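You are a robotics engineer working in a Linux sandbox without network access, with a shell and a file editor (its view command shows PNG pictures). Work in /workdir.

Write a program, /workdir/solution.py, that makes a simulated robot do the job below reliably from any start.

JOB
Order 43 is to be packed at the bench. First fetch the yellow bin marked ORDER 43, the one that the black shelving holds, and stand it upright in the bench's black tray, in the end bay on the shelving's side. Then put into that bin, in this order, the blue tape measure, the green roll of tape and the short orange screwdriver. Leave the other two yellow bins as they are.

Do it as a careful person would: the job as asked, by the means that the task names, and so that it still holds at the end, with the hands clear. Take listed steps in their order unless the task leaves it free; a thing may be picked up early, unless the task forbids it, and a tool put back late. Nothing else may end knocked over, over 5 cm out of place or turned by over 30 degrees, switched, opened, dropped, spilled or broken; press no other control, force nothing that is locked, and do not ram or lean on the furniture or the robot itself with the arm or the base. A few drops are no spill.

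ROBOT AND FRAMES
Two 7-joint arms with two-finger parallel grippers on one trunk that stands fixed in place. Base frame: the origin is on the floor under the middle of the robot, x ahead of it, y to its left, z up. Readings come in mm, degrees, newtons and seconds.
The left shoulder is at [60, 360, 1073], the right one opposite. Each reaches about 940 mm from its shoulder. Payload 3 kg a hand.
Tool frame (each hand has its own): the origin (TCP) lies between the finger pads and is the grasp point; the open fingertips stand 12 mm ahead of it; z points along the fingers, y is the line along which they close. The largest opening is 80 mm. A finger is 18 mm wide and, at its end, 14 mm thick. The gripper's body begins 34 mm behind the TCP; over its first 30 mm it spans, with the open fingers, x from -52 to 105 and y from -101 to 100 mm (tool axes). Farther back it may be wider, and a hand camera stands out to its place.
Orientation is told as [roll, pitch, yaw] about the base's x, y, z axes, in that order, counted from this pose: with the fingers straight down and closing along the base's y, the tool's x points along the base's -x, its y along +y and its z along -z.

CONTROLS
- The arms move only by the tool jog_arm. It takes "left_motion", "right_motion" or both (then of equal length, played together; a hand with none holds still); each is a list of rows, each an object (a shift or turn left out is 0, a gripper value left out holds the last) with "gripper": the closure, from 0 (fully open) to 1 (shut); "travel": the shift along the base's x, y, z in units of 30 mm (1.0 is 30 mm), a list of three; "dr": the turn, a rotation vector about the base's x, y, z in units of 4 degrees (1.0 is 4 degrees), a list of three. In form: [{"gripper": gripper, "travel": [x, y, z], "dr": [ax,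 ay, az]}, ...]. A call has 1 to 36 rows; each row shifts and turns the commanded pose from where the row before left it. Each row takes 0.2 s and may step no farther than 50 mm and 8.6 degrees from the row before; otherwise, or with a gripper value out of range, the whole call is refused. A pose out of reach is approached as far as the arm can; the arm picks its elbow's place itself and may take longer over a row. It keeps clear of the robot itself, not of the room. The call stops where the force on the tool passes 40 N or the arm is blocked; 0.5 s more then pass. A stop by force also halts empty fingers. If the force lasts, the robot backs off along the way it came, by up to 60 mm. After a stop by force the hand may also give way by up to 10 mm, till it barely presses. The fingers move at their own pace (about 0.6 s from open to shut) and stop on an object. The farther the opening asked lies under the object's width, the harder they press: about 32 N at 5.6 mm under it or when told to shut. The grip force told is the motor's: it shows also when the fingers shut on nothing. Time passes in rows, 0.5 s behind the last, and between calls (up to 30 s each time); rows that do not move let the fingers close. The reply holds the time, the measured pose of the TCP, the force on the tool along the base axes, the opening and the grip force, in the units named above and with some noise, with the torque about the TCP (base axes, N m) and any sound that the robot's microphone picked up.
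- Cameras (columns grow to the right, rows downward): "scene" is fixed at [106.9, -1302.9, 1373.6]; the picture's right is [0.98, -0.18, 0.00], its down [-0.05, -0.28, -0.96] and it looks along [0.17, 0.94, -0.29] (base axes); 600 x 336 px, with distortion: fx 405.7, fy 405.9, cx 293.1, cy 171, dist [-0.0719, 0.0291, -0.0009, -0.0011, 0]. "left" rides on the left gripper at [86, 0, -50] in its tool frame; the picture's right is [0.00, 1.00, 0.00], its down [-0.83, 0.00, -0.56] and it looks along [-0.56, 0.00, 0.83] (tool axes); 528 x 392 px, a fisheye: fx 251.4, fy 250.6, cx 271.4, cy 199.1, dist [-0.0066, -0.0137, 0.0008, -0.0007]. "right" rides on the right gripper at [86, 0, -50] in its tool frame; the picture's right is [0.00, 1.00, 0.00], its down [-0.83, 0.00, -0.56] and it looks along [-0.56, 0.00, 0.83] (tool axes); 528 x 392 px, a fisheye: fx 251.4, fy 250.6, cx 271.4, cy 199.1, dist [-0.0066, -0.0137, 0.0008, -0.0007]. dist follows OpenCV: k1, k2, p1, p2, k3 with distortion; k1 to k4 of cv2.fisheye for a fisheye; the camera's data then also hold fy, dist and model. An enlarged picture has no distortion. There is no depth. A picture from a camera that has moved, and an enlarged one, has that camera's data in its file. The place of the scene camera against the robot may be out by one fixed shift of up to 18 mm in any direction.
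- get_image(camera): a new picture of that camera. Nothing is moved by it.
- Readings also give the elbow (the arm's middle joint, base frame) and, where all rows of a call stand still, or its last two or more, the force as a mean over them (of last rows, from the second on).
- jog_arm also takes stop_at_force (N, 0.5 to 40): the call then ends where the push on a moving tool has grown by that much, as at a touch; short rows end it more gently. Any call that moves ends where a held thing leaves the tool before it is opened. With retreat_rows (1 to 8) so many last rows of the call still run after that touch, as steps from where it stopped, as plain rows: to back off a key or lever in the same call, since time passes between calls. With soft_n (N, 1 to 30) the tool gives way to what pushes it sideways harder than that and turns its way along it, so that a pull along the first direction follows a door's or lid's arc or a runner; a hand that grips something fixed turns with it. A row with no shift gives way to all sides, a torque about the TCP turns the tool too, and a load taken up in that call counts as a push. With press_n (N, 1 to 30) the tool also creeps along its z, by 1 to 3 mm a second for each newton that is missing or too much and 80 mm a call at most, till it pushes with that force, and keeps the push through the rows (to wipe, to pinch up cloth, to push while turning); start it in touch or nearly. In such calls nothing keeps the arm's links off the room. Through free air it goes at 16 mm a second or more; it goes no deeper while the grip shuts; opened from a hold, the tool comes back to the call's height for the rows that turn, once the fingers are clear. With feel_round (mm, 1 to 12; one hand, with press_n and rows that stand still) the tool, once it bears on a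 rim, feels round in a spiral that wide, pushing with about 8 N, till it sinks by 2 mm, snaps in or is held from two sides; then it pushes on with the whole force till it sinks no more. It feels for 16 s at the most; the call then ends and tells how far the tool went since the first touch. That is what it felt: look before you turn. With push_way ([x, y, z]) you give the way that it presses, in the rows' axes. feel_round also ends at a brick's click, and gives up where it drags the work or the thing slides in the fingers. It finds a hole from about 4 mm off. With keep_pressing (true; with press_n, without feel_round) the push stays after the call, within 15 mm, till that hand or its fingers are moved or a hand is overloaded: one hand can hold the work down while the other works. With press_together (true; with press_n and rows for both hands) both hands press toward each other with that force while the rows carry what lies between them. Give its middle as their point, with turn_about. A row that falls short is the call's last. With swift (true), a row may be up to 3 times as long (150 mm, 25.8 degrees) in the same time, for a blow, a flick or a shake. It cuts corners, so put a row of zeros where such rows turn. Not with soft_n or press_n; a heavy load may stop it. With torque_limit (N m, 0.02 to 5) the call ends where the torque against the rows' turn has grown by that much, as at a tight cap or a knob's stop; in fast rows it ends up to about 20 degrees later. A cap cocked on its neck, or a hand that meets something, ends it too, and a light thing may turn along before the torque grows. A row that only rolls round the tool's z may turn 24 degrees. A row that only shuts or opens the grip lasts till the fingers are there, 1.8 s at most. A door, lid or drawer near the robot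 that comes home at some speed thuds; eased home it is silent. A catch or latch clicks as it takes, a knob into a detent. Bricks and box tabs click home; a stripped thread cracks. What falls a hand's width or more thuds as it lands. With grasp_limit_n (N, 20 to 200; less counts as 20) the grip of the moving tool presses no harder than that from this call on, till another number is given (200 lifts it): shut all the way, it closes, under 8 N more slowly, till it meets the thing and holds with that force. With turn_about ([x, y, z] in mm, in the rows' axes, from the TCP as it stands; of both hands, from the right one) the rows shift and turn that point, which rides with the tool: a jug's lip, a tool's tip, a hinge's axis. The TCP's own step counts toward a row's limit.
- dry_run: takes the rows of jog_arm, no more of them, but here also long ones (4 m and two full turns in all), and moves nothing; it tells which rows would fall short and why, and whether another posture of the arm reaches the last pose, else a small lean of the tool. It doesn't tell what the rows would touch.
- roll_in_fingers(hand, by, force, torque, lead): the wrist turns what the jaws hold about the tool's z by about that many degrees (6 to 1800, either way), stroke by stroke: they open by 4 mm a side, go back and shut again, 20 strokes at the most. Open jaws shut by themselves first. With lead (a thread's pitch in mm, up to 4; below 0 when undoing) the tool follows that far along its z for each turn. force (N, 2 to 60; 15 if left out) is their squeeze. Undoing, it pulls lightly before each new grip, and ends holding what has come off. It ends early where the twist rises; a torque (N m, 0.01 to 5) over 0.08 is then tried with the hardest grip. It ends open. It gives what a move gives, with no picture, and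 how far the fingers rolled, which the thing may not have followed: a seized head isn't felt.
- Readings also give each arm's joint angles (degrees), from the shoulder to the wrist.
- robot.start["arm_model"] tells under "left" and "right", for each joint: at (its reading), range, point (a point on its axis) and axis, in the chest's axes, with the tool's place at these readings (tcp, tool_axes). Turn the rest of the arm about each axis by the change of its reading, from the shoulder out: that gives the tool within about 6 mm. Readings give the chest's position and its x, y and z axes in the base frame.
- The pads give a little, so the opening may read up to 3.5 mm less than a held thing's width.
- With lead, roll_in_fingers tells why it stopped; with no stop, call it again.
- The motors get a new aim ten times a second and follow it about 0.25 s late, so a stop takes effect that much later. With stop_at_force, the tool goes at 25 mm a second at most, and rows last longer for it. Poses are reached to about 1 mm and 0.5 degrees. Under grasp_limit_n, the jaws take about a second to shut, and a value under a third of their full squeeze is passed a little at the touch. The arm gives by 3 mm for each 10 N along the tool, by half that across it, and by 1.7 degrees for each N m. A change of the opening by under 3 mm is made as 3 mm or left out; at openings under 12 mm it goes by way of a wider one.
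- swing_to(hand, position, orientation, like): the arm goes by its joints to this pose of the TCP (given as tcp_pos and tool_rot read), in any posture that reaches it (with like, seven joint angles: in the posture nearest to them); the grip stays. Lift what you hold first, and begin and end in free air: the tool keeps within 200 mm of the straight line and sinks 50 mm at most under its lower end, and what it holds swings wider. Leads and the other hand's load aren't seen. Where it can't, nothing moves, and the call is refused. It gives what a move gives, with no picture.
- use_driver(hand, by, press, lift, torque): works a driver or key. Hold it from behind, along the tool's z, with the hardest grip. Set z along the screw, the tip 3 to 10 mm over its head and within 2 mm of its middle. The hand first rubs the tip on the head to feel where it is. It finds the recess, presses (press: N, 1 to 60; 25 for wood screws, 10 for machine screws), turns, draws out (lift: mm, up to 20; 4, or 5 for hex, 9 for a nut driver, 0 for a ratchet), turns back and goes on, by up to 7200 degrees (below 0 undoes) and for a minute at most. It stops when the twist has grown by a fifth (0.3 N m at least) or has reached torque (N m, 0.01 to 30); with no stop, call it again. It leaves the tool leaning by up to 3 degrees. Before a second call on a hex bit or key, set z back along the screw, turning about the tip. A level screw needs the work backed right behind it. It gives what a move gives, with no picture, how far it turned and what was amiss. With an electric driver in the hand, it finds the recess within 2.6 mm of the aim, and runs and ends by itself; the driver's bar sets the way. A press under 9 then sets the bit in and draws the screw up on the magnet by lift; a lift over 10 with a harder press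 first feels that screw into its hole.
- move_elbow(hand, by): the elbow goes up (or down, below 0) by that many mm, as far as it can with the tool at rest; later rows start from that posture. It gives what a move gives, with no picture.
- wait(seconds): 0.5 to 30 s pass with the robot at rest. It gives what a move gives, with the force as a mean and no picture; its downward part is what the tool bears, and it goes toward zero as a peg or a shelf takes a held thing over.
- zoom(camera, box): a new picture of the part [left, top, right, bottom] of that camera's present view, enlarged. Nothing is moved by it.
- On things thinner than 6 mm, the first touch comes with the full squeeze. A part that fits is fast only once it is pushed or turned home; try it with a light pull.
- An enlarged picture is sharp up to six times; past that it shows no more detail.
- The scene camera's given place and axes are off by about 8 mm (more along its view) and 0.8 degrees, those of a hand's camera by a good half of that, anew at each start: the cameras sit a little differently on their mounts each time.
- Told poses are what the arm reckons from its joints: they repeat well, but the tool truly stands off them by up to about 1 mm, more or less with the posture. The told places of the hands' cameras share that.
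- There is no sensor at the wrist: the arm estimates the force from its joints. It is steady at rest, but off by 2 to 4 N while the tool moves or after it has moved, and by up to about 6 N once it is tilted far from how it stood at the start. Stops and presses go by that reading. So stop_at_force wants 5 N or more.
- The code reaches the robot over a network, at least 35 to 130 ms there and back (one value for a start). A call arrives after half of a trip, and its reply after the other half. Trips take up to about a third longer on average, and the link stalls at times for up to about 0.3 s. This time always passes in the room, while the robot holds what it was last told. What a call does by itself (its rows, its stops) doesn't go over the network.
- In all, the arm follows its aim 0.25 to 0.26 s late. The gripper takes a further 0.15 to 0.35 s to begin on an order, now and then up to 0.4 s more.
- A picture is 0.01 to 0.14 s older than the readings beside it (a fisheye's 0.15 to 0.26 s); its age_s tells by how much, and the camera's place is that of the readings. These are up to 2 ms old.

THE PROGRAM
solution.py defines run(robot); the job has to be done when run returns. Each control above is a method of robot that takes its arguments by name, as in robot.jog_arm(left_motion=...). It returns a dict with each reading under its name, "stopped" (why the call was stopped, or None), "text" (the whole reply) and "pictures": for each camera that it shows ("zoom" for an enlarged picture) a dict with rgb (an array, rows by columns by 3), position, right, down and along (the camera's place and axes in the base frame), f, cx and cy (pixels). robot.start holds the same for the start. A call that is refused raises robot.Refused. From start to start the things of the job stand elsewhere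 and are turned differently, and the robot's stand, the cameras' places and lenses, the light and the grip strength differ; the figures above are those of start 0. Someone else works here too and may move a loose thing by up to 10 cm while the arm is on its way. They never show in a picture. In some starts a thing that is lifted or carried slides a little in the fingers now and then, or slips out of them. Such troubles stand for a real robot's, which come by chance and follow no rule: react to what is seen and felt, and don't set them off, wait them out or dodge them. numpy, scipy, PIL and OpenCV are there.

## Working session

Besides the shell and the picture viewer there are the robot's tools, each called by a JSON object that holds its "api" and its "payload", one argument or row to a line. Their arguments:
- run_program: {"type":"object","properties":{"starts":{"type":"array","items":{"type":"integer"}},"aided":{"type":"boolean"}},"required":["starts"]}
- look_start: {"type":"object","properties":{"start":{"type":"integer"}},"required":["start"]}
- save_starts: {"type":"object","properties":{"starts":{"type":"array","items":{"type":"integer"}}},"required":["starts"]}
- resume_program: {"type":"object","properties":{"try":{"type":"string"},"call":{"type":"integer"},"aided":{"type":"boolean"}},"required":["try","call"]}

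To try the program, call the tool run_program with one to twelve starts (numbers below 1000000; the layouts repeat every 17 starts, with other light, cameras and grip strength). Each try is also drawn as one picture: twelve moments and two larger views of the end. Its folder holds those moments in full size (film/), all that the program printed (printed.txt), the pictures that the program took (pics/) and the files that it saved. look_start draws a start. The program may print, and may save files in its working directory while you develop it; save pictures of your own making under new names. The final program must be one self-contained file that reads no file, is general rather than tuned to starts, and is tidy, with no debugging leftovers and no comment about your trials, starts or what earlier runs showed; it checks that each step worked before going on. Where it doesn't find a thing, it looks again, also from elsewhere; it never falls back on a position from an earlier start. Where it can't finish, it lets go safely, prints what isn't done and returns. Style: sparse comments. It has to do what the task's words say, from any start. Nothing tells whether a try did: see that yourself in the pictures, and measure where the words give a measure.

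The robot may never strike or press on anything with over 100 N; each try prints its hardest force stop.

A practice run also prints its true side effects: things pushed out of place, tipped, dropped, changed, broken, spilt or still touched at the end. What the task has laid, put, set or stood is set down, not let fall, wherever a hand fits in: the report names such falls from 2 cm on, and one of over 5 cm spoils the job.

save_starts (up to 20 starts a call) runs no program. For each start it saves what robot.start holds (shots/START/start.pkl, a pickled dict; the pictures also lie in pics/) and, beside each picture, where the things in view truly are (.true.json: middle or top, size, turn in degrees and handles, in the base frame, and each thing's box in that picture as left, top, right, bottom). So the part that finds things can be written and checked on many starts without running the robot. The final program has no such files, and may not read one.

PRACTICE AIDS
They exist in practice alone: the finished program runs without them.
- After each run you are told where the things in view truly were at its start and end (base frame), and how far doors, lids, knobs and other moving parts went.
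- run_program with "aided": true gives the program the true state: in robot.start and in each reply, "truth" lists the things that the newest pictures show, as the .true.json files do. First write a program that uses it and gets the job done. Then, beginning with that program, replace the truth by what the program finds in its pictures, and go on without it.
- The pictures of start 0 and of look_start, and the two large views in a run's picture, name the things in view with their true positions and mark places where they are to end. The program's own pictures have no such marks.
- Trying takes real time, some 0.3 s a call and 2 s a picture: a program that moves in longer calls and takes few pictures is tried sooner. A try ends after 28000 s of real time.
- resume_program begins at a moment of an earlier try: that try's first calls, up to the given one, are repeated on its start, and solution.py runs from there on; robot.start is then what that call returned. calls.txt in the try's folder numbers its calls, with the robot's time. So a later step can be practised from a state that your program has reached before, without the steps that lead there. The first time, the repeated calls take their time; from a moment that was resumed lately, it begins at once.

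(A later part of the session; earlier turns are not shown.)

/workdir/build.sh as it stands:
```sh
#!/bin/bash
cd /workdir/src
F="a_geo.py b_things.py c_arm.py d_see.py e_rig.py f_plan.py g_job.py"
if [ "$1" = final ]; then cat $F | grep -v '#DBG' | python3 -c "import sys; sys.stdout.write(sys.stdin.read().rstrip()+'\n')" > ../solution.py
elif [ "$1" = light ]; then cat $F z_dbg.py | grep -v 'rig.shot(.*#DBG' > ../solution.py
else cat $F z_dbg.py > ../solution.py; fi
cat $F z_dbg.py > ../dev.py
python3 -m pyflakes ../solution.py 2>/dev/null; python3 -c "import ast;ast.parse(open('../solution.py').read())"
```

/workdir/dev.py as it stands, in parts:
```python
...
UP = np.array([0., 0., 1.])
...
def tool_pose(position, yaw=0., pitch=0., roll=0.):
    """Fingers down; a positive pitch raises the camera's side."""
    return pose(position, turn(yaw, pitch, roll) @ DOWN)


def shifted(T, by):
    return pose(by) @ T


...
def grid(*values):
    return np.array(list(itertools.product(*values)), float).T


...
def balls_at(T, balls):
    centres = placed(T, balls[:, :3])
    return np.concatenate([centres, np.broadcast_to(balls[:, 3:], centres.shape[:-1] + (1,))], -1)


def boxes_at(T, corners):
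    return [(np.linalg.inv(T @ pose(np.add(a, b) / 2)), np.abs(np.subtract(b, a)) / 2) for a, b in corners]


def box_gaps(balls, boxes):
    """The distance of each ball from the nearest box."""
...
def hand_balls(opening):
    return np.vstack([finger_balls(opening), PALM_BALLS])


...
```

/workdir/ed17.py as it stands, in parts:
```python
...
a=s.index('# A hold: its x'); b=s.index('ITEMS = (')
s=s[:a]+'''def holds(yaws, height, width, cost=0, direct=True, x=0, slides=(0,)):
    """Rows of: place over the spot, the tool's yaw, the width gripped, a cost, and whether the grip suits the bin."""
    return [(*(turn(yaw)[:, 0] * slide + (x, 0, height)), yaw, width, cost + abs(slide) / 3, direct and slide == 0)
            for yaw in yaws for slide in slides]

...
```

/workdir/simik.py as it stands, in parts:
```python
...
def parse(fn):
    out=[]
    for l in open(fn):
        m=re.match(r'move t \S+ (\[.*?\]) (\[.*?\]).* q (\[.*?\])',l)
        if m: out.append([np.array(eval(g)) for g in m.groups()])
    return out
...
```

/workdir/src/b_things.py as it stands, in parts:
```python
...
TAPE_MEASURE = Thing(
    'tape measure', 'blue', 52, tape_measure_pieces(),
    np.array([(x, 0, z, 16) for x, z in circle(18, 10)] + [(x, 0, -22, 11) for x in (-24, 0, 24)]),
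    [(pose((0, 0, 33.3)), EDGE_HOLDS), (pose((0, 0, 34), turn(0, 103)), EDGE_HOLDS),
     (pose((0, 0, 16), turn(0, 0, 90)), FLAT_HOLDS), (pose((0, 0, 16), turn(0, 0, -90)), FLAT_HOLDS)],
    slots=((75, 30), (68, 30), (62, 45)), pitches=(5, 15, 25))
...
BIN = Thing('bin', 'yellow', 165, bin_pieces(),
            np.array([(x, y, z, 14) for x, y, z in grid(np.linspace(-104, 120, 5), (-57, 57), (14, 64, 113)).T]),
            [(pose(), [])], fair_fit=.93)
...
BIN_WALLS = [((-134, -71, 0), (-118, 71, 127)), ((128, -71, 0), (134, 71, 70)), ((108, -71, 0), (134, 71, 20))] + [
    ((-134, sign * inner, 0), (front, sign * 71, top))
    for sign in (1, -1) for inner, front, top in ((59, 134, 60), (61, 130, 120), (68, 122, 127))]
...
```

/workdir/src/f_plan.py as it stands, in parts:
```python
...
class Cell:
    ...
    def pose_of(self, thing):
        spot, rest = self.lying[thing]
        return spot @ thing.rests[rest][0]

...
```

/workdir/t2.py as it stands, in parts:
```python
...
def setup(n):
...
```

```bash
cd /workdir; export OMP_NUM_THREADS=1 OPENBLAS_NUM_THREADS=1; grep -h -A1 'drop' runs/056_start333/dbg.txt | head -2 | cut -c1-120; sed -n '/LOST on/,$p' runs/056_start332/dbg.txt | grep -E 'pick|MAKE|failed|>>|grip|LOST|handover' | cut -c1-110 | awk '!/pick/ || NR%3==0' | head -30
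cat > t35.py <<'EOF'
from t2 import *
job=setup(2); cell=job.cell; it=TAPE_MEASURE; T=cell.pose_of(BIN); walls=boxes_at(T,BIN_WALLS)
for p0 in (5,15,25):
  held=np.linalg.inv(tool_pose((0,0,26),0,p0))@it.rests[2][0]; print('grasp pitch',p0)
  for slot in (75,62,49,30,-9):
    pitch,aside,height=grid(np.arange(0,31,2.5),range(-4,37,2),range(30,60,2))
    goals=T@tool_pose(np.c_[slot+0*pitch,-np.sign(T[1,1])*aside,height],90*np.sign(T[1,1]),pitch)
    load=balls_at(goals@held,it.balls); hand=balls_at(shifted(goals,4*UP),hand_balls(79))
    gap=(load[...,2]-load[...,3]).min(-1)-T[2,3]-4; room=np.minimum(box_gaps(hand,walls).min(-1),box_gaps(load,walls).min(-1)+2)
    print(' ',slot,[(r,round(gap[room>=r].min()) if (room>=r).any() else None) for r in (4,5,6,7,8)])
EOF
python3 t35.py
```

```text
[159s c95] drop [[62. 14. 48.]] [90.  5.  0.] -18.00
[172s c99] lowered right above goal [-1.5 -0.1 -1.1] expected -18.00
[414s c233] LOST on purpose screwdriver [163.1  43.1 998.6]
[438s c249] pick screwdriver right False cost 23.18 [ 590.4 -201.9  845. ] [-172.   -14.9   16.3] [  13.2   25
[450s c255] grip 36.50 29.10
[450s c255] handover [721.6 -53.7 845. ] [134.4 -30.    0. ]
[452s c257] >> jog_arm stopped in row 11 (right hand): TOUCH; 
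[486s c276] pick screwdriver right False cost 19.04 [ 593.7 -195.6  851. ] [175.  -13.6   5.2] [   7.4   22.5 
[498s c286] MAKE ROOM
[523s c299] bin grip 2.90 29.00
[526s c302] >> jog_arm stopped in row 6 (right hand): TOUCH; 
[547s c314] pick screwdriver right False cost 14.71 [ 591.2 -197.3  841.4] [-37.   31.   -0.1] [ 3.  29.3  4.4
[566s c328] pick screwdriver right False cost 11.66 [ 593.3 -198.6  854.3] [153.1 -13.4   4.8] [   6.4   20.8 
[578s c334] grip 33.60 28.70
[578s c334] handover [ 699.7 -140.8  849. ] [ 81.8 -30.    8. ]
[614s c352] bin grip 2.90 28.80
[617s c355] >> jog_arm stopped in row 6 (right hand): TOUCH; 
[632s c363] pick screwdriver right True cost 2.40 [ 699.7 -140.8  845. ] [81.8 10.   0. ] [ 26.6  34.6  -5.5  
[649s c373] grip 31.20 29.80
[649s c374] >> jog_arm stopped in row 7 (right hand): the held thing left the tool; the commanded pose is now 
[651s c374] LOST [ 699.9 -129.9  880.1]
[659s c380] pick screwdriver right True cost 2.42 [ 698.4 -134.5  845. ] [90.7 10.   0. ] [ 26.4  33.6  -4.4  
[676s c390] grip 31.20 29.20
[693s c399] >> jog_arm stopped in row 9 (right hand): TOUCH; 
grasp pitch 5
  75 [(4, None), (5, None), (6, None), (7, None), (8, None)]
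  62 [(4, 14), (5, 16), (6, 19), (7, None), (8, None)]
  49 [(4, 7), (5, 9), (6, 12), (7, 16), (8, 16)]
  30 [(4, 8), (5, 9), (6, 12), (7, 16), (8, 16)]
  -9 [(4, 7), (5, 9), (6, 12), (7, 16), (8, None)]
grasp pitch 15
  75 [(4, None), (5, None), (6, None), (7, None), (8, None)]
  62 [(4, 12), (5, 16), (6, 18), (7, None), (8, None)]
  49 [(4, 10), (5, 12), (6, 12), (7, 15), (8, 15)]
  30 [(4, 11), (5, 12), (6, 13), (7, 15), (8, 15)]
  -9 [(4, 10), (5, 12), (6, 12), (7, 15), (8, None)]
grasp pitch 25
  75 [(4, None), (5, None), (6, None), (7, None), (8, None)]
  62 [(4, 9), (5, 13), (6, 15), (7, None), (8, None)]
  49 [(4, 7), (5, 8), (6, 9), (7, 11), (8, 12)]
  30 [(4, 7), (5, 8), (6, 10), (7, 11), (8, 12)]
  -9 [(4, 6), (5, 8), (6, 9), (7, 11), (8, None)]
```

```bash
cd /workdir; cp -r src src_v6; ./build.sh final; cp solution.py final_v2.py; wc -l solution.py; awk 'length>120' solution.py; grep -n 'dbg\|DBG\|pickle\|open(' solution.py; python3 - <<'EOF'
import ast,re,collections
s=open('solution.py').read(); t=ast.parse(s)
names=[n.name for n in ast.walk(t) if isinstance(n,(ast.FunctionDef,ast.ClassDef))]+[x.id for n in t.body if isinstance(n,ast.Assign) for g in n.targets for x in ast.walk(g) if isinstance(x,ast.Name)]
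print([n for n in names if len(re.findall(r'\b'+n+r'\b',s))<2])
for f in ast.walk(t):
    if isinstance(f,ast.FunctionDef):
        st={n.id for n in ast.walk(f) if isinstance(n,ast.Name) and isinstance(n.ctx,ast.Store)}|{a.arg for a in f.args.args}; ld={n.id for n in ast.walk(f) if isinstance(n,ast.Name) and not isinstance(n.ctx,ast.Store)}
        if st-ld-{'_','self'}: print(f.name,st-ld)
EOF
sed -n '/^def holds/,/^ITEMS/p' solution.py
```

```text
1326 solution.py
['run']
def holds(yaws, height, width, cost=0, direct=True, x=0, slides=(0,)):
    """Rows of: place over the spot, the tool's yaw, the width gripped, a cost, and whether the grip suits the bin."""
    return [(*(turn(yaw)[:, 0] * slide + (x, 0, height)), yaw, width, cost + abs(slide) / 3, direct and slide == 0)
            for yaw in yaws for slide in slides]


EDGE_HOLDS = holds((0, 180), 45, 32, slides=(0, -12, 12)) + holds((90, 270), 36, 70, 14, False)
FLAT_HOLDS = holds((0, 180), 26, 67, slides=(0, -14, 14)) + holds((90, 270), 26, 71, 3, slides=(0, -14, 14))
TAPE_MEASURE = Thing(
    'tape measure', 'blue', 52, tape_measure_pieces(),
    np.array([(x, 0, z, 16) for x, z in circle(18, 10)] + [(x, 0, -22, 11) for x in (-24, 0, 24)]),
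    [(pose((0, 0, 33.3)), EDGE_HOLDS), (pose((0, 0, 34), turn(0, 103)), EDGE_HOLDS),
     (pose((0, 0, 16), turn(0, 0, 90)), FLAT_HOLDS), (pose((0, 0, 16), turn(0, 0, -90)), FLAT_HOLDS)],
    slots=((75, 30), (68, 30), (62, 45)), pitches=(5, 15, 25))
ROLL = Thing(
    'roll of tape', 'green', 34, [piece(puck(31, -9.5, 9.5)), piece(puck(18, 9.5, 9.6), False, (0, 0, 1)),
                                  piece(puck(18, -9.5, -9.6), False, (0, 0, -1))],
    np.array([(x, y, 0, 9.5) for x, y in circle(21.5, 16)]),
    [(pose((0, 0, 9.5)), holds(range(0, 360, 10), 9.5, 62)),
     (pose((0, 0, 31), turn(0, 0, 90)), holds((0, 180), 42, 19) + holds((90, 270), 31, 62, 14, False))],
    slots=((-9, 9), (60, 45), (-9, 45), (25, 80)), seat=(-4, 0, 9), pitches=(-15, 10, 35))
SCREWDRIVER = Thing(
    'screwdriver', 'orange', 52, screwdriver_pieces(),
    np.vstack([[(-30, 0, 0, 17), (-22, 0, 0, 17), (-12, 0, 0, 14), (-4, 0, 0, 12)],
               beads((10, 0, -1), (44, 0, -4), 3.5)]),
    [(pose((0, 0, 15.5), turn(0, 5)),
      holds([0], 19, 35, x=-26) + holds([180], 19, 35, 0, False, -26) + holds((0, 180), 19, 32, 4, False, -15)
      + holds((0, 180), 19, 27, 9, False, -2) + holds((90, 270), 33, 50, 30, False, -20))],
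    slots=((-9, 25), (60, 30), (-9, 45), (25, 80)), pitches=(-15, 10, 25))
ITEMS = (TAPE_MEASURE, ROLL, SCREWDRIVER)
```

{"api": "run_program", "payload": {
  "starts": [5112,5113,5114,5115,5116,5117,5118,5119,5120,5121,5122,5123]
}}

```text
start 5112: the program ran to its end; ended at 316 s after 169 calls; force stops 0; side effects: none; picture: runs/057_start5112/film.png
truly, at the start (base frame, mm): parts bin middle [120.0, -833.0, 1061.0], turned -179.0 degrees; right tray bay top [433.0, -306.0, 814.0], turned -90.0 degrees; tape measure middle [856.0, -219.0, 859.0], turned 92.0 degrees; yellow bin top [120.0, -819.0, 1002.0], turned -179.0 degrees; insulating tape middle [867.0, 23.0, 835.0], turned -178.0 degrees; stubby screwdriver middle [697.0, -58.0, 842.0], turned 60.0 degrees
truly, at the end (base frame, mm): parts bin middle [431.0, -303.0, 877.0], turned 90.0 degrees; right tray bay top [433.0, -306.0, 814.0], turned -90.0 degrees; tape measure middle [356.0, -322.0, 851.0], turned -90.0 degrees; yellow bin top [445.0, -303.0, 818.0], turned 90.0 degrees; insulating tape middle [440.0, -324.0, 827.0], turned 75.0 degrees; stubby screwdriver middle [440.0, -312.0, 842.0], turned 89.0 degrees; tare key middle [273.0, 550.0, 869.0], slid to -0.0 (shut 0.0, open 2.0)
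truly, parts that move: tare key slides from 0 (shut) to 2 (open) mm: -0 at the start, -0 to -0 on the way, -0 at the end; clamp lever turns from 0 (shut) to 75 (open) degrees: 0 at the start, 0 to 0 on the way, 0 at the end; tablet holder slides from 0 (shut) to 60 (open) mm: -0 at the start, -0 to -0 on the way, -0 at the end
Order 43 is packed.

start 5113: the program ran to its end; ended at 381 s after 203 calls; force stops 0; side effects: none; picture: runs/057_start5113/film.png
truly, at the start (base frame, mm): parts bin middle [120.0, -783.0, 1061.0], turned -179.0 degrees; right tray bay top [433.0, -256.0, 814.0], turned -90.0 degrees; tape measure middle [709.0, -161.0, 859.0], turned 28.0 degrees; insulating tape middle [839.0, 179.0, 835.0], turned 117.0 degrees; stubby screwdriver middle [898.0, 23.0, 842.0], turned 156.0 degrees
truly, at the end (base frame, mm): parts bin middle [433.0, -251.0, 877.0], turned 90.0 degrees; right tray bay top [433.0, -256.0, 814.0], turned -90.0 degrees; tape measure middle [358.0, -273.0, 851.0], turned 89.0 degrees; yellow bin top [446.0, -251.0, 818.0], turned 90.0 degrees; insulating tape middle [441.0, -274.0, 827.0], turned -10.0 degrees; stubby screwdriver middle [439.0, -260.0, 848.0], turned 96.0 degrees
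truly, parts that move: clamp lever turns from 0 (shut) to 75 (open) degrees: 0 at the start, 0 to 0 on the way, 0 at the end; tablet holder slides from 0 (shut) to 60 (open) mm: -0 at the start, -0 to -0 on the way, -0 at the end
Order 43 is packed.

start 5114: the program ran to its end; ended at 532 s after 301 calls; force stops 0; side effects: none; picture: runs/057_start5114/film.png
truly, at the start (base frame, mm): parts bin middle [120.0, -833.0, 1061.0], turned -179.0 degrees; right tray bay top [433.0, -306.0, 814.0], turned -90.0 degrees; tape measure middle [755.0, -7.0, 859.0], turned 28.0 degrees; insulating tape middle [868.0, -71.0, 835.0], turned -98.0 degrees; stubby screwdriver middle [747.0, -80.0, 842.0], turned -6.0 degrees
truly, at the end (base frame, mm): parts bin middle [434.0, -306.0, 877.0], turned 90.0 degrees; right tray bay top [433.0, -306.0, 814.0], turned -90.0 degrees; tape measure middle [357.0, -327.0, 851.0], turned -90.0 degrees; yellow bin top [447.0, -306.0, 818.0], turned 90.0 degrees; insulating tape middle [442.0, -331.0, 827.0], turned 173.0 degrees; stubby screwdriver middle [442.0, -319.0, 842.0], turned 91.0 degrees; tare key middle [273.0, 550.0, 869.0], slid to -0.0 (shut 0.0, open 2.0)
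truly, parts that move: tare key slides from 0 (shut) to 2 (open) mm: -0 at the start, -0 to -0 on the way, -0 at the end; clamp lever turns from 0 (shut) to 75 (open) degrees: 0 at the start, 0 to 0 on the way, 0 at the end; tablet holder slides from 0 (shut) to 60 (open) mm: -0 at the start, -0 to -0 on the way, -0 at the end
Order 43 is packed.

start 5115: the program ran to its end; ended at 278 s after 150 calls; force stops 0; side effects: none; picture: runs/057_start5115/film.png
truly, at the start (base frame, mm): parts bin middle [120.0, -833.0, 1061.0], turned -179.0 degrees; right tray bay top [433.0, -306.0, 814.0], turned -90.0 degrees; tape measure middle [631.0, -190.0, 861.0], turned -148.0 degrees; insulating tape middle [677.0, -27.0, 835.0], turned -33.0 degrees; stubby screwdriver middle [863.0, -83.0, 842.0], turned 120.0 degrees
truly, at the end (base frame, mm): parts bin middle [432.0, -305.0, 877.0], turned 90.0 degrees; right tray bay top [433.0, -306.0, 814.0], turned -90.0 degrees; tape measure middle [357.0, -324.0, 851.0], turned -91.0 degrees; yellow bin top [446.0, -305.0, 818.0], turned 90.0 degrees; insulating tape middle [440.0, -331.0, 827.0], turned -69.0 degrees; stubby screwdriver middle [440.0, -317.0, 850.0], turned 91.0 degrees; tare key middle [273.0, 550.0, 869.0], slid to -0.0 (shut 0.0, open 2.0)
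truly, parts that move: tare key slides from 0 (shut) to 2 (open) mm: -0 at the start, -0 to -0 on the way, -0 at the end; clamp lever turns from 0 (shut) to 75 (open) degrees: 0 at the start, 0 to 0 on the way, 0 at the end; tablet holder slides from 0 (shut) to 60 (open) mm: -0 at the start, -0 to -0 on the way, -0 at the end
Order 43 is packed.

start 5116: the program ran to its end; ended at 455 s after 261 calls; force stops 0; side effects: none; picture: runs/057_start5116/film.png
truly, at the start (base frame, mm): parts bin middle [170.0, -783.0, 1061.0], turned -179.0 degrees; right tray bay top [483.0, -256.0, 814.0], turned -90.0 degrees; tape measure middle [687.0, -150.0, 859.0], turned 103.0 degrees; yellow bin top [170.0, -769.0, 1002.0], turned -179.0 degrees; insulating tape middle [882.0, 179.0, 835.0], turned 3.0 degrees; stubby screwdriver middle [681.0, -3.0, 842.0], turned 98.0 degrees
truly, at the end (base frame, mm): parts bin middle [485.0, -256.0, 877.0], turned 90.0 degrees; right tray bay top [483.0, -256.0, 814.0], turned -90.0 degrees; tape measure middle [411.0, -276.0, 851.0], turned 90.0 degrees; yellow bin top [498.0, -256.0, 818.0], turned 90.0 degrees; insulating tape middle [494.0, -281.0, 827.0], turned -114.0 degrees; stubby screwdriver middle [495.0, -269.0, 843.0], turned 89.0 degrees
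truly, parts that move: clamp lever turns from 0 (shut) to 75 (open) degrees: 0 at the start, 0 to 0 on the way, 0 at the end; tablet holder slides from 0 (shut) to 60 (open) mm: -0 at the start, -0 to -0 on the way, -0 at the end; remote power key slides from 0 (shut) to 2 (open) mm: -0 at the start, -0 to -0 on the way, -0 at the end; lift key slides from 0 (shut) to 2 (open) mm: -0 at the start, -0 to -0 on the way, -0 at the end
Order 43 is packed.

start 5117: the program ran to its end; ended at 359 s after 200 calls; force stops 0; side effects: none; picture: runs/057_start5117/film.png
truly, at the start (base frame, mm): parts bin middle [170.0, -783.0, 1061.0], turned -179.0 degrees; right tray bay top [483.0, -256.0, 814.0], turned -90.0 degrees; tape measure middle [889.0, -117.0, 859.0], turned 85.0 degrees; insulating tape middle [837.0, 17.0, 835.0], turned -8.0 degrees; stubby screwdriver middle [721.0, 172.0, 842.0], turned -127.0 degrees
truly, at the end (base frame, mm): parts bin middle [481.0, -261.0, 877.0], turned 90.0 degrees; right tray bay top [483.0, -256.0, 814.0], turned -90.0 degrees; tape measure middle [405.0, -281.0, 851.0], turned -90.0 degrees; yellow bin top [495.0, -261.0, 818.0], turned 90.0 degrees; insulating tape middle [488.0, -287.0, 827.0], turned -125.0 degrees; stubby screwdriver middle [487.0, -273.0, 850.0], turned 92.0 degrees
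truly, parts that move: clamp lever turns from 0 (shut) to 75 (open) degrees: 0 at the start, 0 to 0 on the way, 0 at the end; tablet holder slides from 0 (shut) to 60 (open) mm: -0 at the start, -0 to -0 on the way, -0 at the end
Order 43 is packed.

start 5118: the program ran to its end; ended at 327 s after 174 calls; force stops 0; side effects: none; picture: runs/057_start5118/film.png
truly, at the start (base frame, mm): parts bin middle [170.0, -783.0, 1061.0], turned -179.0 degrees; right tray bay top [483.0, -256.0, 814.0], turned -90.0 degrees; tape measure middle [906.0, -148.0, 859.0], turned 177.0 degrees; yellow bin top [170.0, -769.0, 1002.0], turned -179.0 degrees; insulating tape middle [816.0, -205.0, 835.0], turned 103.0 degrees; stubby screwdriver middle [730.0, -87.0, 842.0], turned -109.0 degrees
truly, at the end (base frame, mm): parts bin middle [484.0, -256.0, 877.0], turned 90.0 degrees; right tray bay top [483.0, -256.0, 814.0], turned -90.0 degrees; tape measure middle [411.0, -276.0, 851.0], turned 90.0 degrees; yellow bin top [498.0, -256.0, 818.0], turned 90.0 degrees; insulating tape middle [493.0, -282.0, 827.0], turned -135.0 degrees; stubby screwdriver middle [493.0, -268.0, 849.0], turned 89.0 degrees
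truly, parts that move: clamp lever turns from 0 (shut) to 75 (open) degrees: 0 at the start, 0 to 0 on the way, 0 at the end; tablet holder slides from 0 (shut) to 60 (open) mm: -0 at the start, -0 to -0 on the way, -0 at the end
Order 43 is packed.

start 5119: the program ran to its end; ended at 337 s after 183 calls; force stops 0; side effects: none; picture: runs/057_start5119/film.png
truly, at the start (base frame, mm): parts bin middle [120.0, -833.0, 1061.0], turned -179.0 degrees; right tray bay top [433.0, -306.0, 814.0], turned -90.0 degrees; tape measure middle [771.0, -76.0, 859.0], turned -138.0 degrees; yellow bin top [120.0, -819.0, 1002.0], turned -179.0 degrees; insulating tape middle [832.0, 111.0, 835.0], turned -86.0 degrees; stubby screwdriver middle [637.0, 53.0, 842.0], turned -7.0 degrees
truly, at the end (base frame, mm): parts bin middle [431.0, -305.0, 877.0], turned 90.0 degrees; right tray bay top [433.0, -306.0, 814.0], turned -90.0 degrees; tape measure middle [354.0, -323.0, 851.0], turned -90.0 degrees; yellow bin top [444.0, -305.0, 818.0], turned 90.0 degrees; insulating tape middle [439.0, -333.0, 827.0], turned -179.0 degrees; stubby screwdriver middle [438.0, -312.0, 854.0], turned 90.0 degrees
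truly, parts that move: tare key slides from 0 (shut) to 2 (open) mm: -0 at the start, -0 to -0 on the way, -0 at the end; clamp lever turns from 0 (shut) to 75 (open) degrees: 0 at the start, 0 to 0 on the way, 0 at the end; tablet holder slides from 0 (shut) to 60 (open) mm: -0 at the start, -0 to -0 on the way, -0 at the end; remote power key slides from 0 (shut) to 2 (open) mm: -0 at the start, -0 to -0 on the way, -0 at the end
Order 43 is packed.

start 5120: the program ran to its end; ended at 382 s after 218 calls; force stops 0; side effects: none; picture: runs/057_start5120/film.png
truly, at the start (base frame, mm): parts bin middle [120.0, -833.0, 1061.0], turned -179.0 degrees; right tray bay top [433.0, -306.0, 814.0], turned -90.0 degrees; tape measure middle [812.0, 28.0, 859.0], turned 2.0 degrees; yellow bin top [120.0, -819.0, 1002.0], turned -179.0 degrees; insulating tape middle [803.0, -66.0, 835.0], turned 115.0 degrees; stubby screwdriver middle [864.0, 145.0, 842.0], turned -135.0 degrees
truly, at the end (base frame, mm): parts bin middle [433.0, -304.0, 877.0], turned 90.0 degrees; right tray bay top [433.0, -306.0, 814.0], turned -90.0 degrees; tape measure middle [371.0, -318.0, 834.0], turned 90.0 degrees; yellow bin top [446.0, -304.0, 818.0], turned 90.0 degrees; insulating tape middle [363.0, -330.0, 859.0], turned 52.0 degrees; stubby screwdriver middle [439.0, -316.0, 835.0], turned 95.0 degrees
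truly, parts that move: tare key slides from 0 (shut) to 2 (open) mm: -0 at the start, -0 to -0 on the way, -0 at the end; clamp lever turns from 0 (shut) to 75 (open) degrees: 0 at the start, 0 to 0 on the way, 0 at the end; tablet holder slides from 0 (shut) to 60 (open) mm: -0 at the start, -0 to -0 on the way, -0 at the end
Order 43 is packed.

start 5121: the program ran to its end; ended at 315 s after 180 calls; force stops 0; side effects: none; picture: runs/057_start5121/film.png
truly, at the start (base frame, mm): parts bin middle [120.0, -833.0, 1061.0], turned -179.0 degrees; right tray bay top [433.0, -306.0, 814.0], turned -90.0 degrees; tape measure middle [643.0, -29.0, 859.0], turned 28.0 degrees; insulating tape middle [877.0, -63.0, 835.0], turned -63.0 degrees; stubby screwdriver middle [831.0, 67.0, 842.0], turned 41.0 degrees
truly, at the end (base frame, mm): parts bin middle [434.0, -304.0, 877.0], turned 90.0 degrees; right tray bay top [433.0, -306.0, 814.0], turned -90.0 degrees; tape measure middle [361.0, -326.0, 851.0], turned 90.0 degrees; yellow bin top [447.0, -304.0, 818.0], turned 90.0 degrees; insulating tape middle [444.0, -329.0, 827.0], turned -164.0 degrees; stubby screwdriver middle [443.0, -313.0, 853.0], turned 91.0 degrees; tare key middle [272.0, 550.0, 869.0], slid to -0.0 (shut 0.0, open 2.0)
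truly, parts that move: tare key slides from 0 (shut) to 2 (open) mm: -0 at the start, -0 to -0 on the way, -0 at the end; clamp lever turns from 0 (shut) to 75 (open) degrees: 0 at the start, 0 to 0 on the way, 0 at the end; tablet holder slides from 0 (shut) to 60 (open) mm: -0 at the start, -0 to -0 on the way, -0 at the end; remote power key slides from 0 (shut) to 2 (open) mm: -0 at the start, -0 to -0 on the way, -0 at the end; down key slides from 0 (shut) to 2 (open) mm: -0 at the start, -0 to -0 on the way, -0 at the end
Order 43 is packed.

start 5122: the program ran to its end; ended at 330 s after 176 calls; force stops 0; side effects: none; picture: runs/057_start5122/film.png
truly, at the start (base frame, mm): parts bin middle [120.0, -833.0, 1061.0], turned -179.0 degrees; right tray bay top [433.0, -306.0, 814.0], turned -90.0 degrees; tape measure middle [889.0, -129.0, 859.0], turned -168.0 degrees; insulating tape middle [905.0, 129.0, 835.0], turned 24.0 degrees; stubby screwdriver middle [810.0, -50.0, 842.0], turned 81.0 degrees
truly, at the end (base frame, mm): parts bin middle [432.0, -312.0, 877.0], turned 89.0 degrees; right tray bay top [433.0, -306.0, 814.0], turned -90.0 degrees; tape measure middle [356.0, -334.0, 851.0], turned 89.0 degrees; yellow bin top [446.0, -312.0, 818.0], turned 89.0 degrees; insulating tape middle [438.0, -336.0, 827.0], turned -17.0 degrees; stubby screwdriver middle [438.0, -322.0, 850.0], turned 91.0 degrees
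truly, parts that move: tare key slides from 0 (shut) to 2 (open) mm: -0 at the start, -0 to -0 on the way, -0 at the end; clamp lever turns from 0 (shut) to 75 (open) degrees: 0 at the start, 0 to 0 on the way, 0 at the end; tablet holder slides from 0 (shut) to 60 (open) mm: -0 at the start, -0 to -0 on the way, -0 at the end; tablet power key slides from 0 (shut) to 2 (open) mm: -0 at the start, -0 to -0 on the way, -0 at the end
Order 43 is packed.

start 5123: the program ran to its end; ended at 295 s after 166 calls; force stops 0; side effects: stubby screwdriver was let fall 3 cm into its place; picture: runs/057_start5123/film.png
truly, at the start (base frame, mm): parts bin middle [120.0, -833.0, 1061.0], turned -179.0 degrees; right tray bay top [433.0, -306.0, 814.0], turned -90.0 degrees; tape measure middle [650.0, -190.0, 859.0], turned -160.0 degrees; insulating tape middle [832.0, -19.0, 835.0], turned 136.0 degrees; stubby screwdriver middle [647.0, -47.0, 842.0], turned -127.0 degrees
truly, at the end (base frame, mm): parts bin middle [434.0, -303.0, 877.0], turned 90.0 degrees; right tray bay top [433.0, -306.0, 814.0], turned -90.0 degrees; tape measure middle [372.0, -317.0, 834.0], turned -89.0 degrees; yellow bin top [447.0, -302.0, 818.0], turned 90.0 degrees; insulating tape middle [381.0, -324.0, 859.0], turned 49.0 degrees; stubby screwdriver middle [438.0, -304.0, 834.0], turned 89.0 degrees; tare key middle [273.0, 550.0, 869.0], slid to -0.0 (shut 0.0, open 2.0)
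truly, parts that move: tare key slides from 0 (shut) to 2 (open) mm: -0 at the start, -0 to -0 on the way, -0 at the end; clamp lever turns from 0 (shut) to 75 (open) degrees: 0 at the start, 0 to 0 on the way, 0 at the end; tablet holder slides from 0 (shut) to 60 (open) mm: -0 at the start, -0 to -0 on the way, -0 at the end
Order 43 is packed.
```

```bash
cd /workdir; cmp solution.py final_v2.py && echo same; ls runs | tail -15; ls runs/057_*5123* runs/057_*5123*/film; cat runs/057_*5123*/printed.txt | tail -20
```

```text
same
056_start331
056_start332
056_start333
057_start5112
057_start5113
057_start5114
057_start5115
057_start5116
057_start5117
057_start5118
057_start5119
057_start5120
057_start5121
057_start5122
057_start5123
runs/057_start5123:
calls.txt
film
film.png
pics
printed.txt
solution.py

runs/057_start5123/film:
00_0s.png
01_17s.png
02_34s.png
03_58s.png
04_75s.png
05_94s.png
06_113s.png
07_140s.png
08_171s.png
09_213s.png
10_256s.png
11_295s.png
Order 43 is packed.
```

View /workdir/runs/057_start5123/film.png

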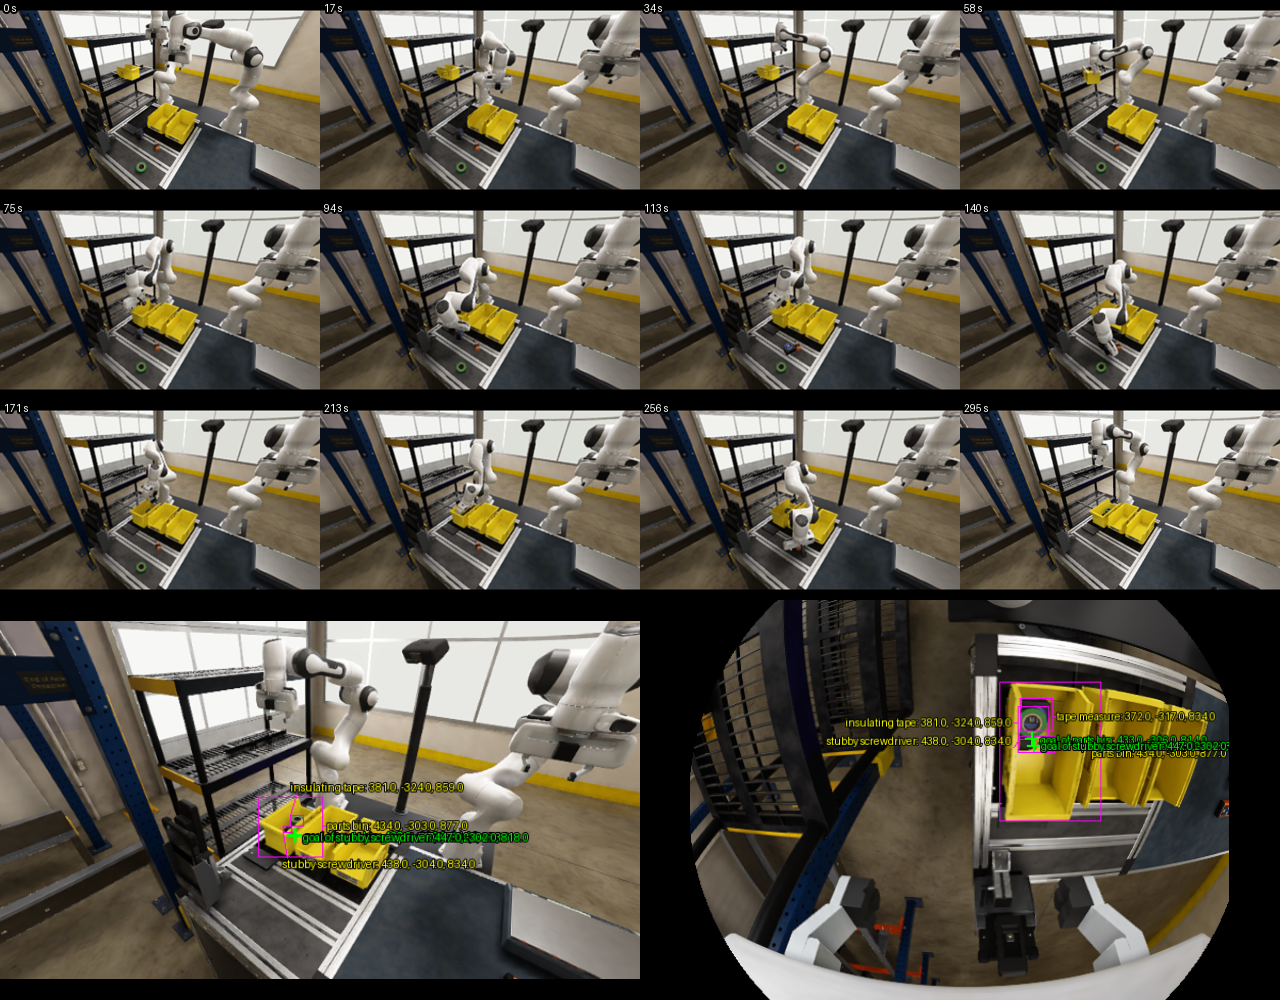

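```bash
cd /workdir; wc -l runs/057_start5123/calls.txt; cut -c1-170 runs/057_start5123/calls.txt | tail -60; ls runs/057_start5123/pics | tail -30
```

```text
166 runs/057_start5123/calls.txt
107 183.9 s jog_arm
108 185.0 s wait
109 185.1 s get_image
110 187.2 s jog_arm
111 191.2 s jog_arm
112 193.1 s jog_arm
113 195.4 s jog_arm
114 197.1 s swing_to
115 198.7 s swing_to
116 201.9 s jog_arm
117 202.9 s wait
118 203.0 s get_image
119 205.8 s jog_arm
120 210.8 s jog_arm
121 212.6 s jog_arm
122 214.5 s jog_arm
123 216.2 s jog_arm
124 218.4 s jog_arm
125 219.5 s wait
126 219.6 s get_image
127 222.1 s jog_arm
128 226.9 s jog_arm
129 228.7 s jog_arm
130 230.4 s jog_arm
131 231.7 s jog_arm
132 233.5 s jog_arm
133 235.7 s jog_arm
134 237.1 s jog_arm
135 238.4 s swing_to
136 239.5 s wait
137 239.6 s get_image
138 242.9 s swing_to
139 245.3 s swing_to
140 246.4 s wait
141 246.4 s get_image
142 248.4 s jog_arm
143 249.4 s wait
144 249.5 s get_image
145 251.4 s jog_arm
146 256.1 s jog_arm
147 257.9 s jog_arm
148 260.1 s jog_arm
149 262.4 s swing_to
150 264.6 s swing_to
151 267.7 s jog_arm
152 268.8 s wait
153 268.9 s get_image
154 271.7 s jog_arm
155 277.3 s jog_arm
156 278.6 s jog_arm
157 280.0 s jog_arm
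158 281.6 s jog_arm
159 283.4 s jog_arm
160 285.8 s jog_arm
161 287.6 s jog_arm
162 288.9 s swing_to
163 289.9 s wait
164 290.0 s get_image
165 292.9 s swing_to
166 294.6 s swing_to
092_right.json
092_right.png
096_right.json
096_right.png
100_right.json
100_right.png
103_right.json
103_right.png
114_right.json
114_right.png
127_right.json
127_right.png
132_right.json
132_right.png
135_right.json
135_right.png
146_right.json
146_right.png
155_right.json
155_right.png
168_right.json
168_right.png
172_right.json
172_right.png
175_right.json
175_right.png
185_right.json
185_right.png
198_right.json
198_right.png
```

```bash
cd /workdir; ls src; cat build.sh; grep -n "^def \|^class \|    def " solution.py | sed -n 1,200p
```

```text
a_geo.py
b_things.py
c_arm.py
d_see.py
e_rig.py
f_plan.py
g_job.py
z_dbg.py
#!/bin/bash
cd /workdir/src
F="a_geo.py b_things.py c_arm.py d_see.py e_rig.py f_plan.py g_job.py"
if [ "$1" = final ]; then cat $F | grep -v '#DBG' | python3 -c "import sys; sys.stdout.write(sys.stdin.read().rstrip()+'\n')" > ../solution.py
elif [ "$1" = light ]; then cat $F z_dbg.py | grep -v 'rig.shot(.*#DBG' > ../solution.py
else cat $F z_dbg.py > ../solution.py; fi
cat $F z_dbg.py > ../dev.py
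python3 -m pyflakes ../solution.py 2>/dev/null; python3 -c "import ast;ast.parse(open('../solution.py').read())"
15:class Trouble(Exception):
19:class NoWay(Trouble):
25:def turn(yaw=0., pitch=0., roll=0.):
30:def pose(position=(0., 0., 0.), axes=np.eye(3)):
37:def tool_pose(position, yaw=0., pitch=0., roll=0.):
42:def shifted(T, by):
46:def backed(T, by):
50:def placed(T, points):
54:def heading(T):
58:def wrapped(angle):
62:def rotation_between(A, B):
66:def distance(A, B):
70:def grid(*values):
74:def beads(a, b, radius, pitch=None):
80:def circle(radius, count=20):
85:def balls_at(T, balls):
90:def boxes_at(T, corners):
94:def box_gaps(balls, boxes):
105:def ball_gaps(balls, others):
117:class Thing:
130:def piece(corners, coloured=True, anchor=(0, 0, 0)):
135:def block(a, b):
139:def prism(outline, y0, y1):
143:def lathe(*rings):
147:def puck(radius, z0, z1):
151:def bin_pieces():
163:def tape_measure_pieces():
172:def screwdriver_pieces():
180:def holds(yaws, height, width, cost=0, direct=True, x=0, slides=(0,)):
257:def finger_balls(opening):
262:def hand_balls(opening):
266:class Arm:
269:    def __init__(self, start, hand):
286:    def frames(self, q):
293:    def pose(self, q):
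296:    def balls(self, q):
300:    def solve(self, q, goals, rounds=30, bend=0.):
318:    def postures(self, goals, swivels=(0, -40, 40)):
336:    def follow(self, q, goals, steps=3):
348:    def strain(self, q):
361:def camera_frame(picture):
365:def mount_pose(error):
369:def to_pixels(picture, points):
381:def white_balance(rgb):
390:def colour_mask(rgb, colour):
402:class View:
405:    def __init__(self, shot, colour, centre, radius, size):
424:    def eye(self, mount=None):
427:    def draw(self, things, mount=None):
437:    def misfit(self, things, blur, mount=None):
442:    def overlap(self, things, beside=(), mount=None):
450:    def slide(self, T, pieces, rest_of_mask, blur):
463:class Shot:
466:    def __init__(self, picture, tool, opening, mount, load=NO_BALLS):
471:    def mask(self, colour):
476:    def eye(self, mount=None):
479:    def sample(self, image, points):
484:    def patches(self, colour, frame, xs, ys, height):
493:def descend(misfit, x, steps, blurs, stiffness=0., rounds=3):
513:def agreement(views, things, beside=(), mount=None):
518:def spot_at(values, floor):
524:def locate(thing, shot, place, floor, spread, yaws=range(0, 360, 15), beside=()):
529:    def drawn(x, rest):
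532:    def refined(view, x, rest):
569:def calibrate(shots, bins, bins_known):
574:    def scene(x):
587:class Rig:
590:    def __init__(self, robot):
598:    def joints(self, hand):
601:    def tool(self, hand):
605:    def opening(self, hand):
608:    def play(self, hand, rows, **options):
615:    def jog(self, hand, goals, step=20., touch=None):
624:    def swing(self, hand, q, halvings=2):
637:    def grip(self, hand, opening):
640:    def shot(self, hand, load=NO_BALLS):
655:class Pick:
665:class Cell:
668:    def __init__(self, rig):
674:    def pose_of(self, thing):
678:    def in_bay(self, thing):
682:    def bin_on_shelf(self):
685:    def on_bench(self, spot):
691:    def bay_point(self, x, y, z):
694:    def floor_under(self, point):
698:    def gaps(self, balls, skip=None):
710:    def room(self, hand, q, tool_balls, skip=None, other_arm=NO_BALLS):
718:    def way(self, hand, goal, tool_balls, skip=None):
754:    def posture(self, hand, goals, tool_balls, costs=0., skip=None, least=25.):
766:    def outlook(self, hand, point, yaws, pitches, distances):
775:    def approaches(self, hand, grasps, costs, tool_balls, skip):
797:    def pick(self, hand, item, direct):
821:    def best_pick(self, item, hand_there=None):
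836:    def handover(self, item, pick):
860:    def gate(self, above, tool_balls):
875:    def drop(self, item, pick, slot, berth=0.):
908:class Job:
909:    def __init__(self, robot):
918:    def travel(self, hand, goal, load=NO_BALLS, skip=None):
923:    def go(self, hand, goal):
927:    def parked(self, hand):
930:    def park(self, hand):
935:    def look(self, hand, point, yaws, pitches, distances):
939:    def looks(self, hand, outlooks, pitches, distances):
947:    def lower(self, hand, goal, touch_height):
954:    def let_go(self, hand, opening=80):
960:    def withdraw(self):
977:    def survey(self):
996:    def calibrate(self, hand, shots, yaws):
1008:    def spot_bin(self, shot, place, floor, spread, yaws=range(0, 360, 15)):
1015:    def check_bin(self, shot):
1021:    def find_bin(self):
1031:    def spot_item(self, item, shot, near=None, least=.4):
1045:    def find_item(self, item):
1058:    def seen_in_bin(self, item):
1075:    def take_bin(self):
1106:    def bin_lift(self):
1110:    def holds_bin(self):
1113:    def set_bin(self, held, place):
1130:    def move_bin(self, place):
1137:    def stand_bin(self):
1149:    def make_room(self, item):
1162:    def reach_for(self, item, looking):
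1188:    def grasp(self, item, pick):
1203:    def empty(self, pick):
1206:    def slipped(self, pick):
1213:    def lift(self, item, pick):
1221:    def carry(self, item, pick, goal):
1231:    def hand_over(self, item, pick):
1245:    def set_in(self, item, pick):
1266:    def put_in(self, item, pick):
1279:    def pack(self, item):
1302:    def work(self):
1315:def run(robot):
```

```bash
cd /workdir; python3 - <<'E'
from PIL import Image
import json
ims=[Image.open(f'runs/057_start5123/pics/{n}_right.png') for n in ('135','146','155','185','198')]
W,H=ims[0].size
o=Image.new('RGB',(W*3,H*2))
for i,m in enumerate(ims): o.paste(m,((i%3)*W,(i//3)*H))
o.save('pics/a.png')
for n in ('135','146','155','185','198'):
    print(n,json.load(open(f'runs/057_start5123/pics/{n}_right.json'))['position'])
E
```

```text
135 [879.9, -27.2, 969.2]
146 [445.4, -374.8, 1076.1]
155 [445.9, -373.9, 1076.7]
185 [443.8, -381.0, 1094.0]
198 [437.2, -302.4, 1164.6]
```

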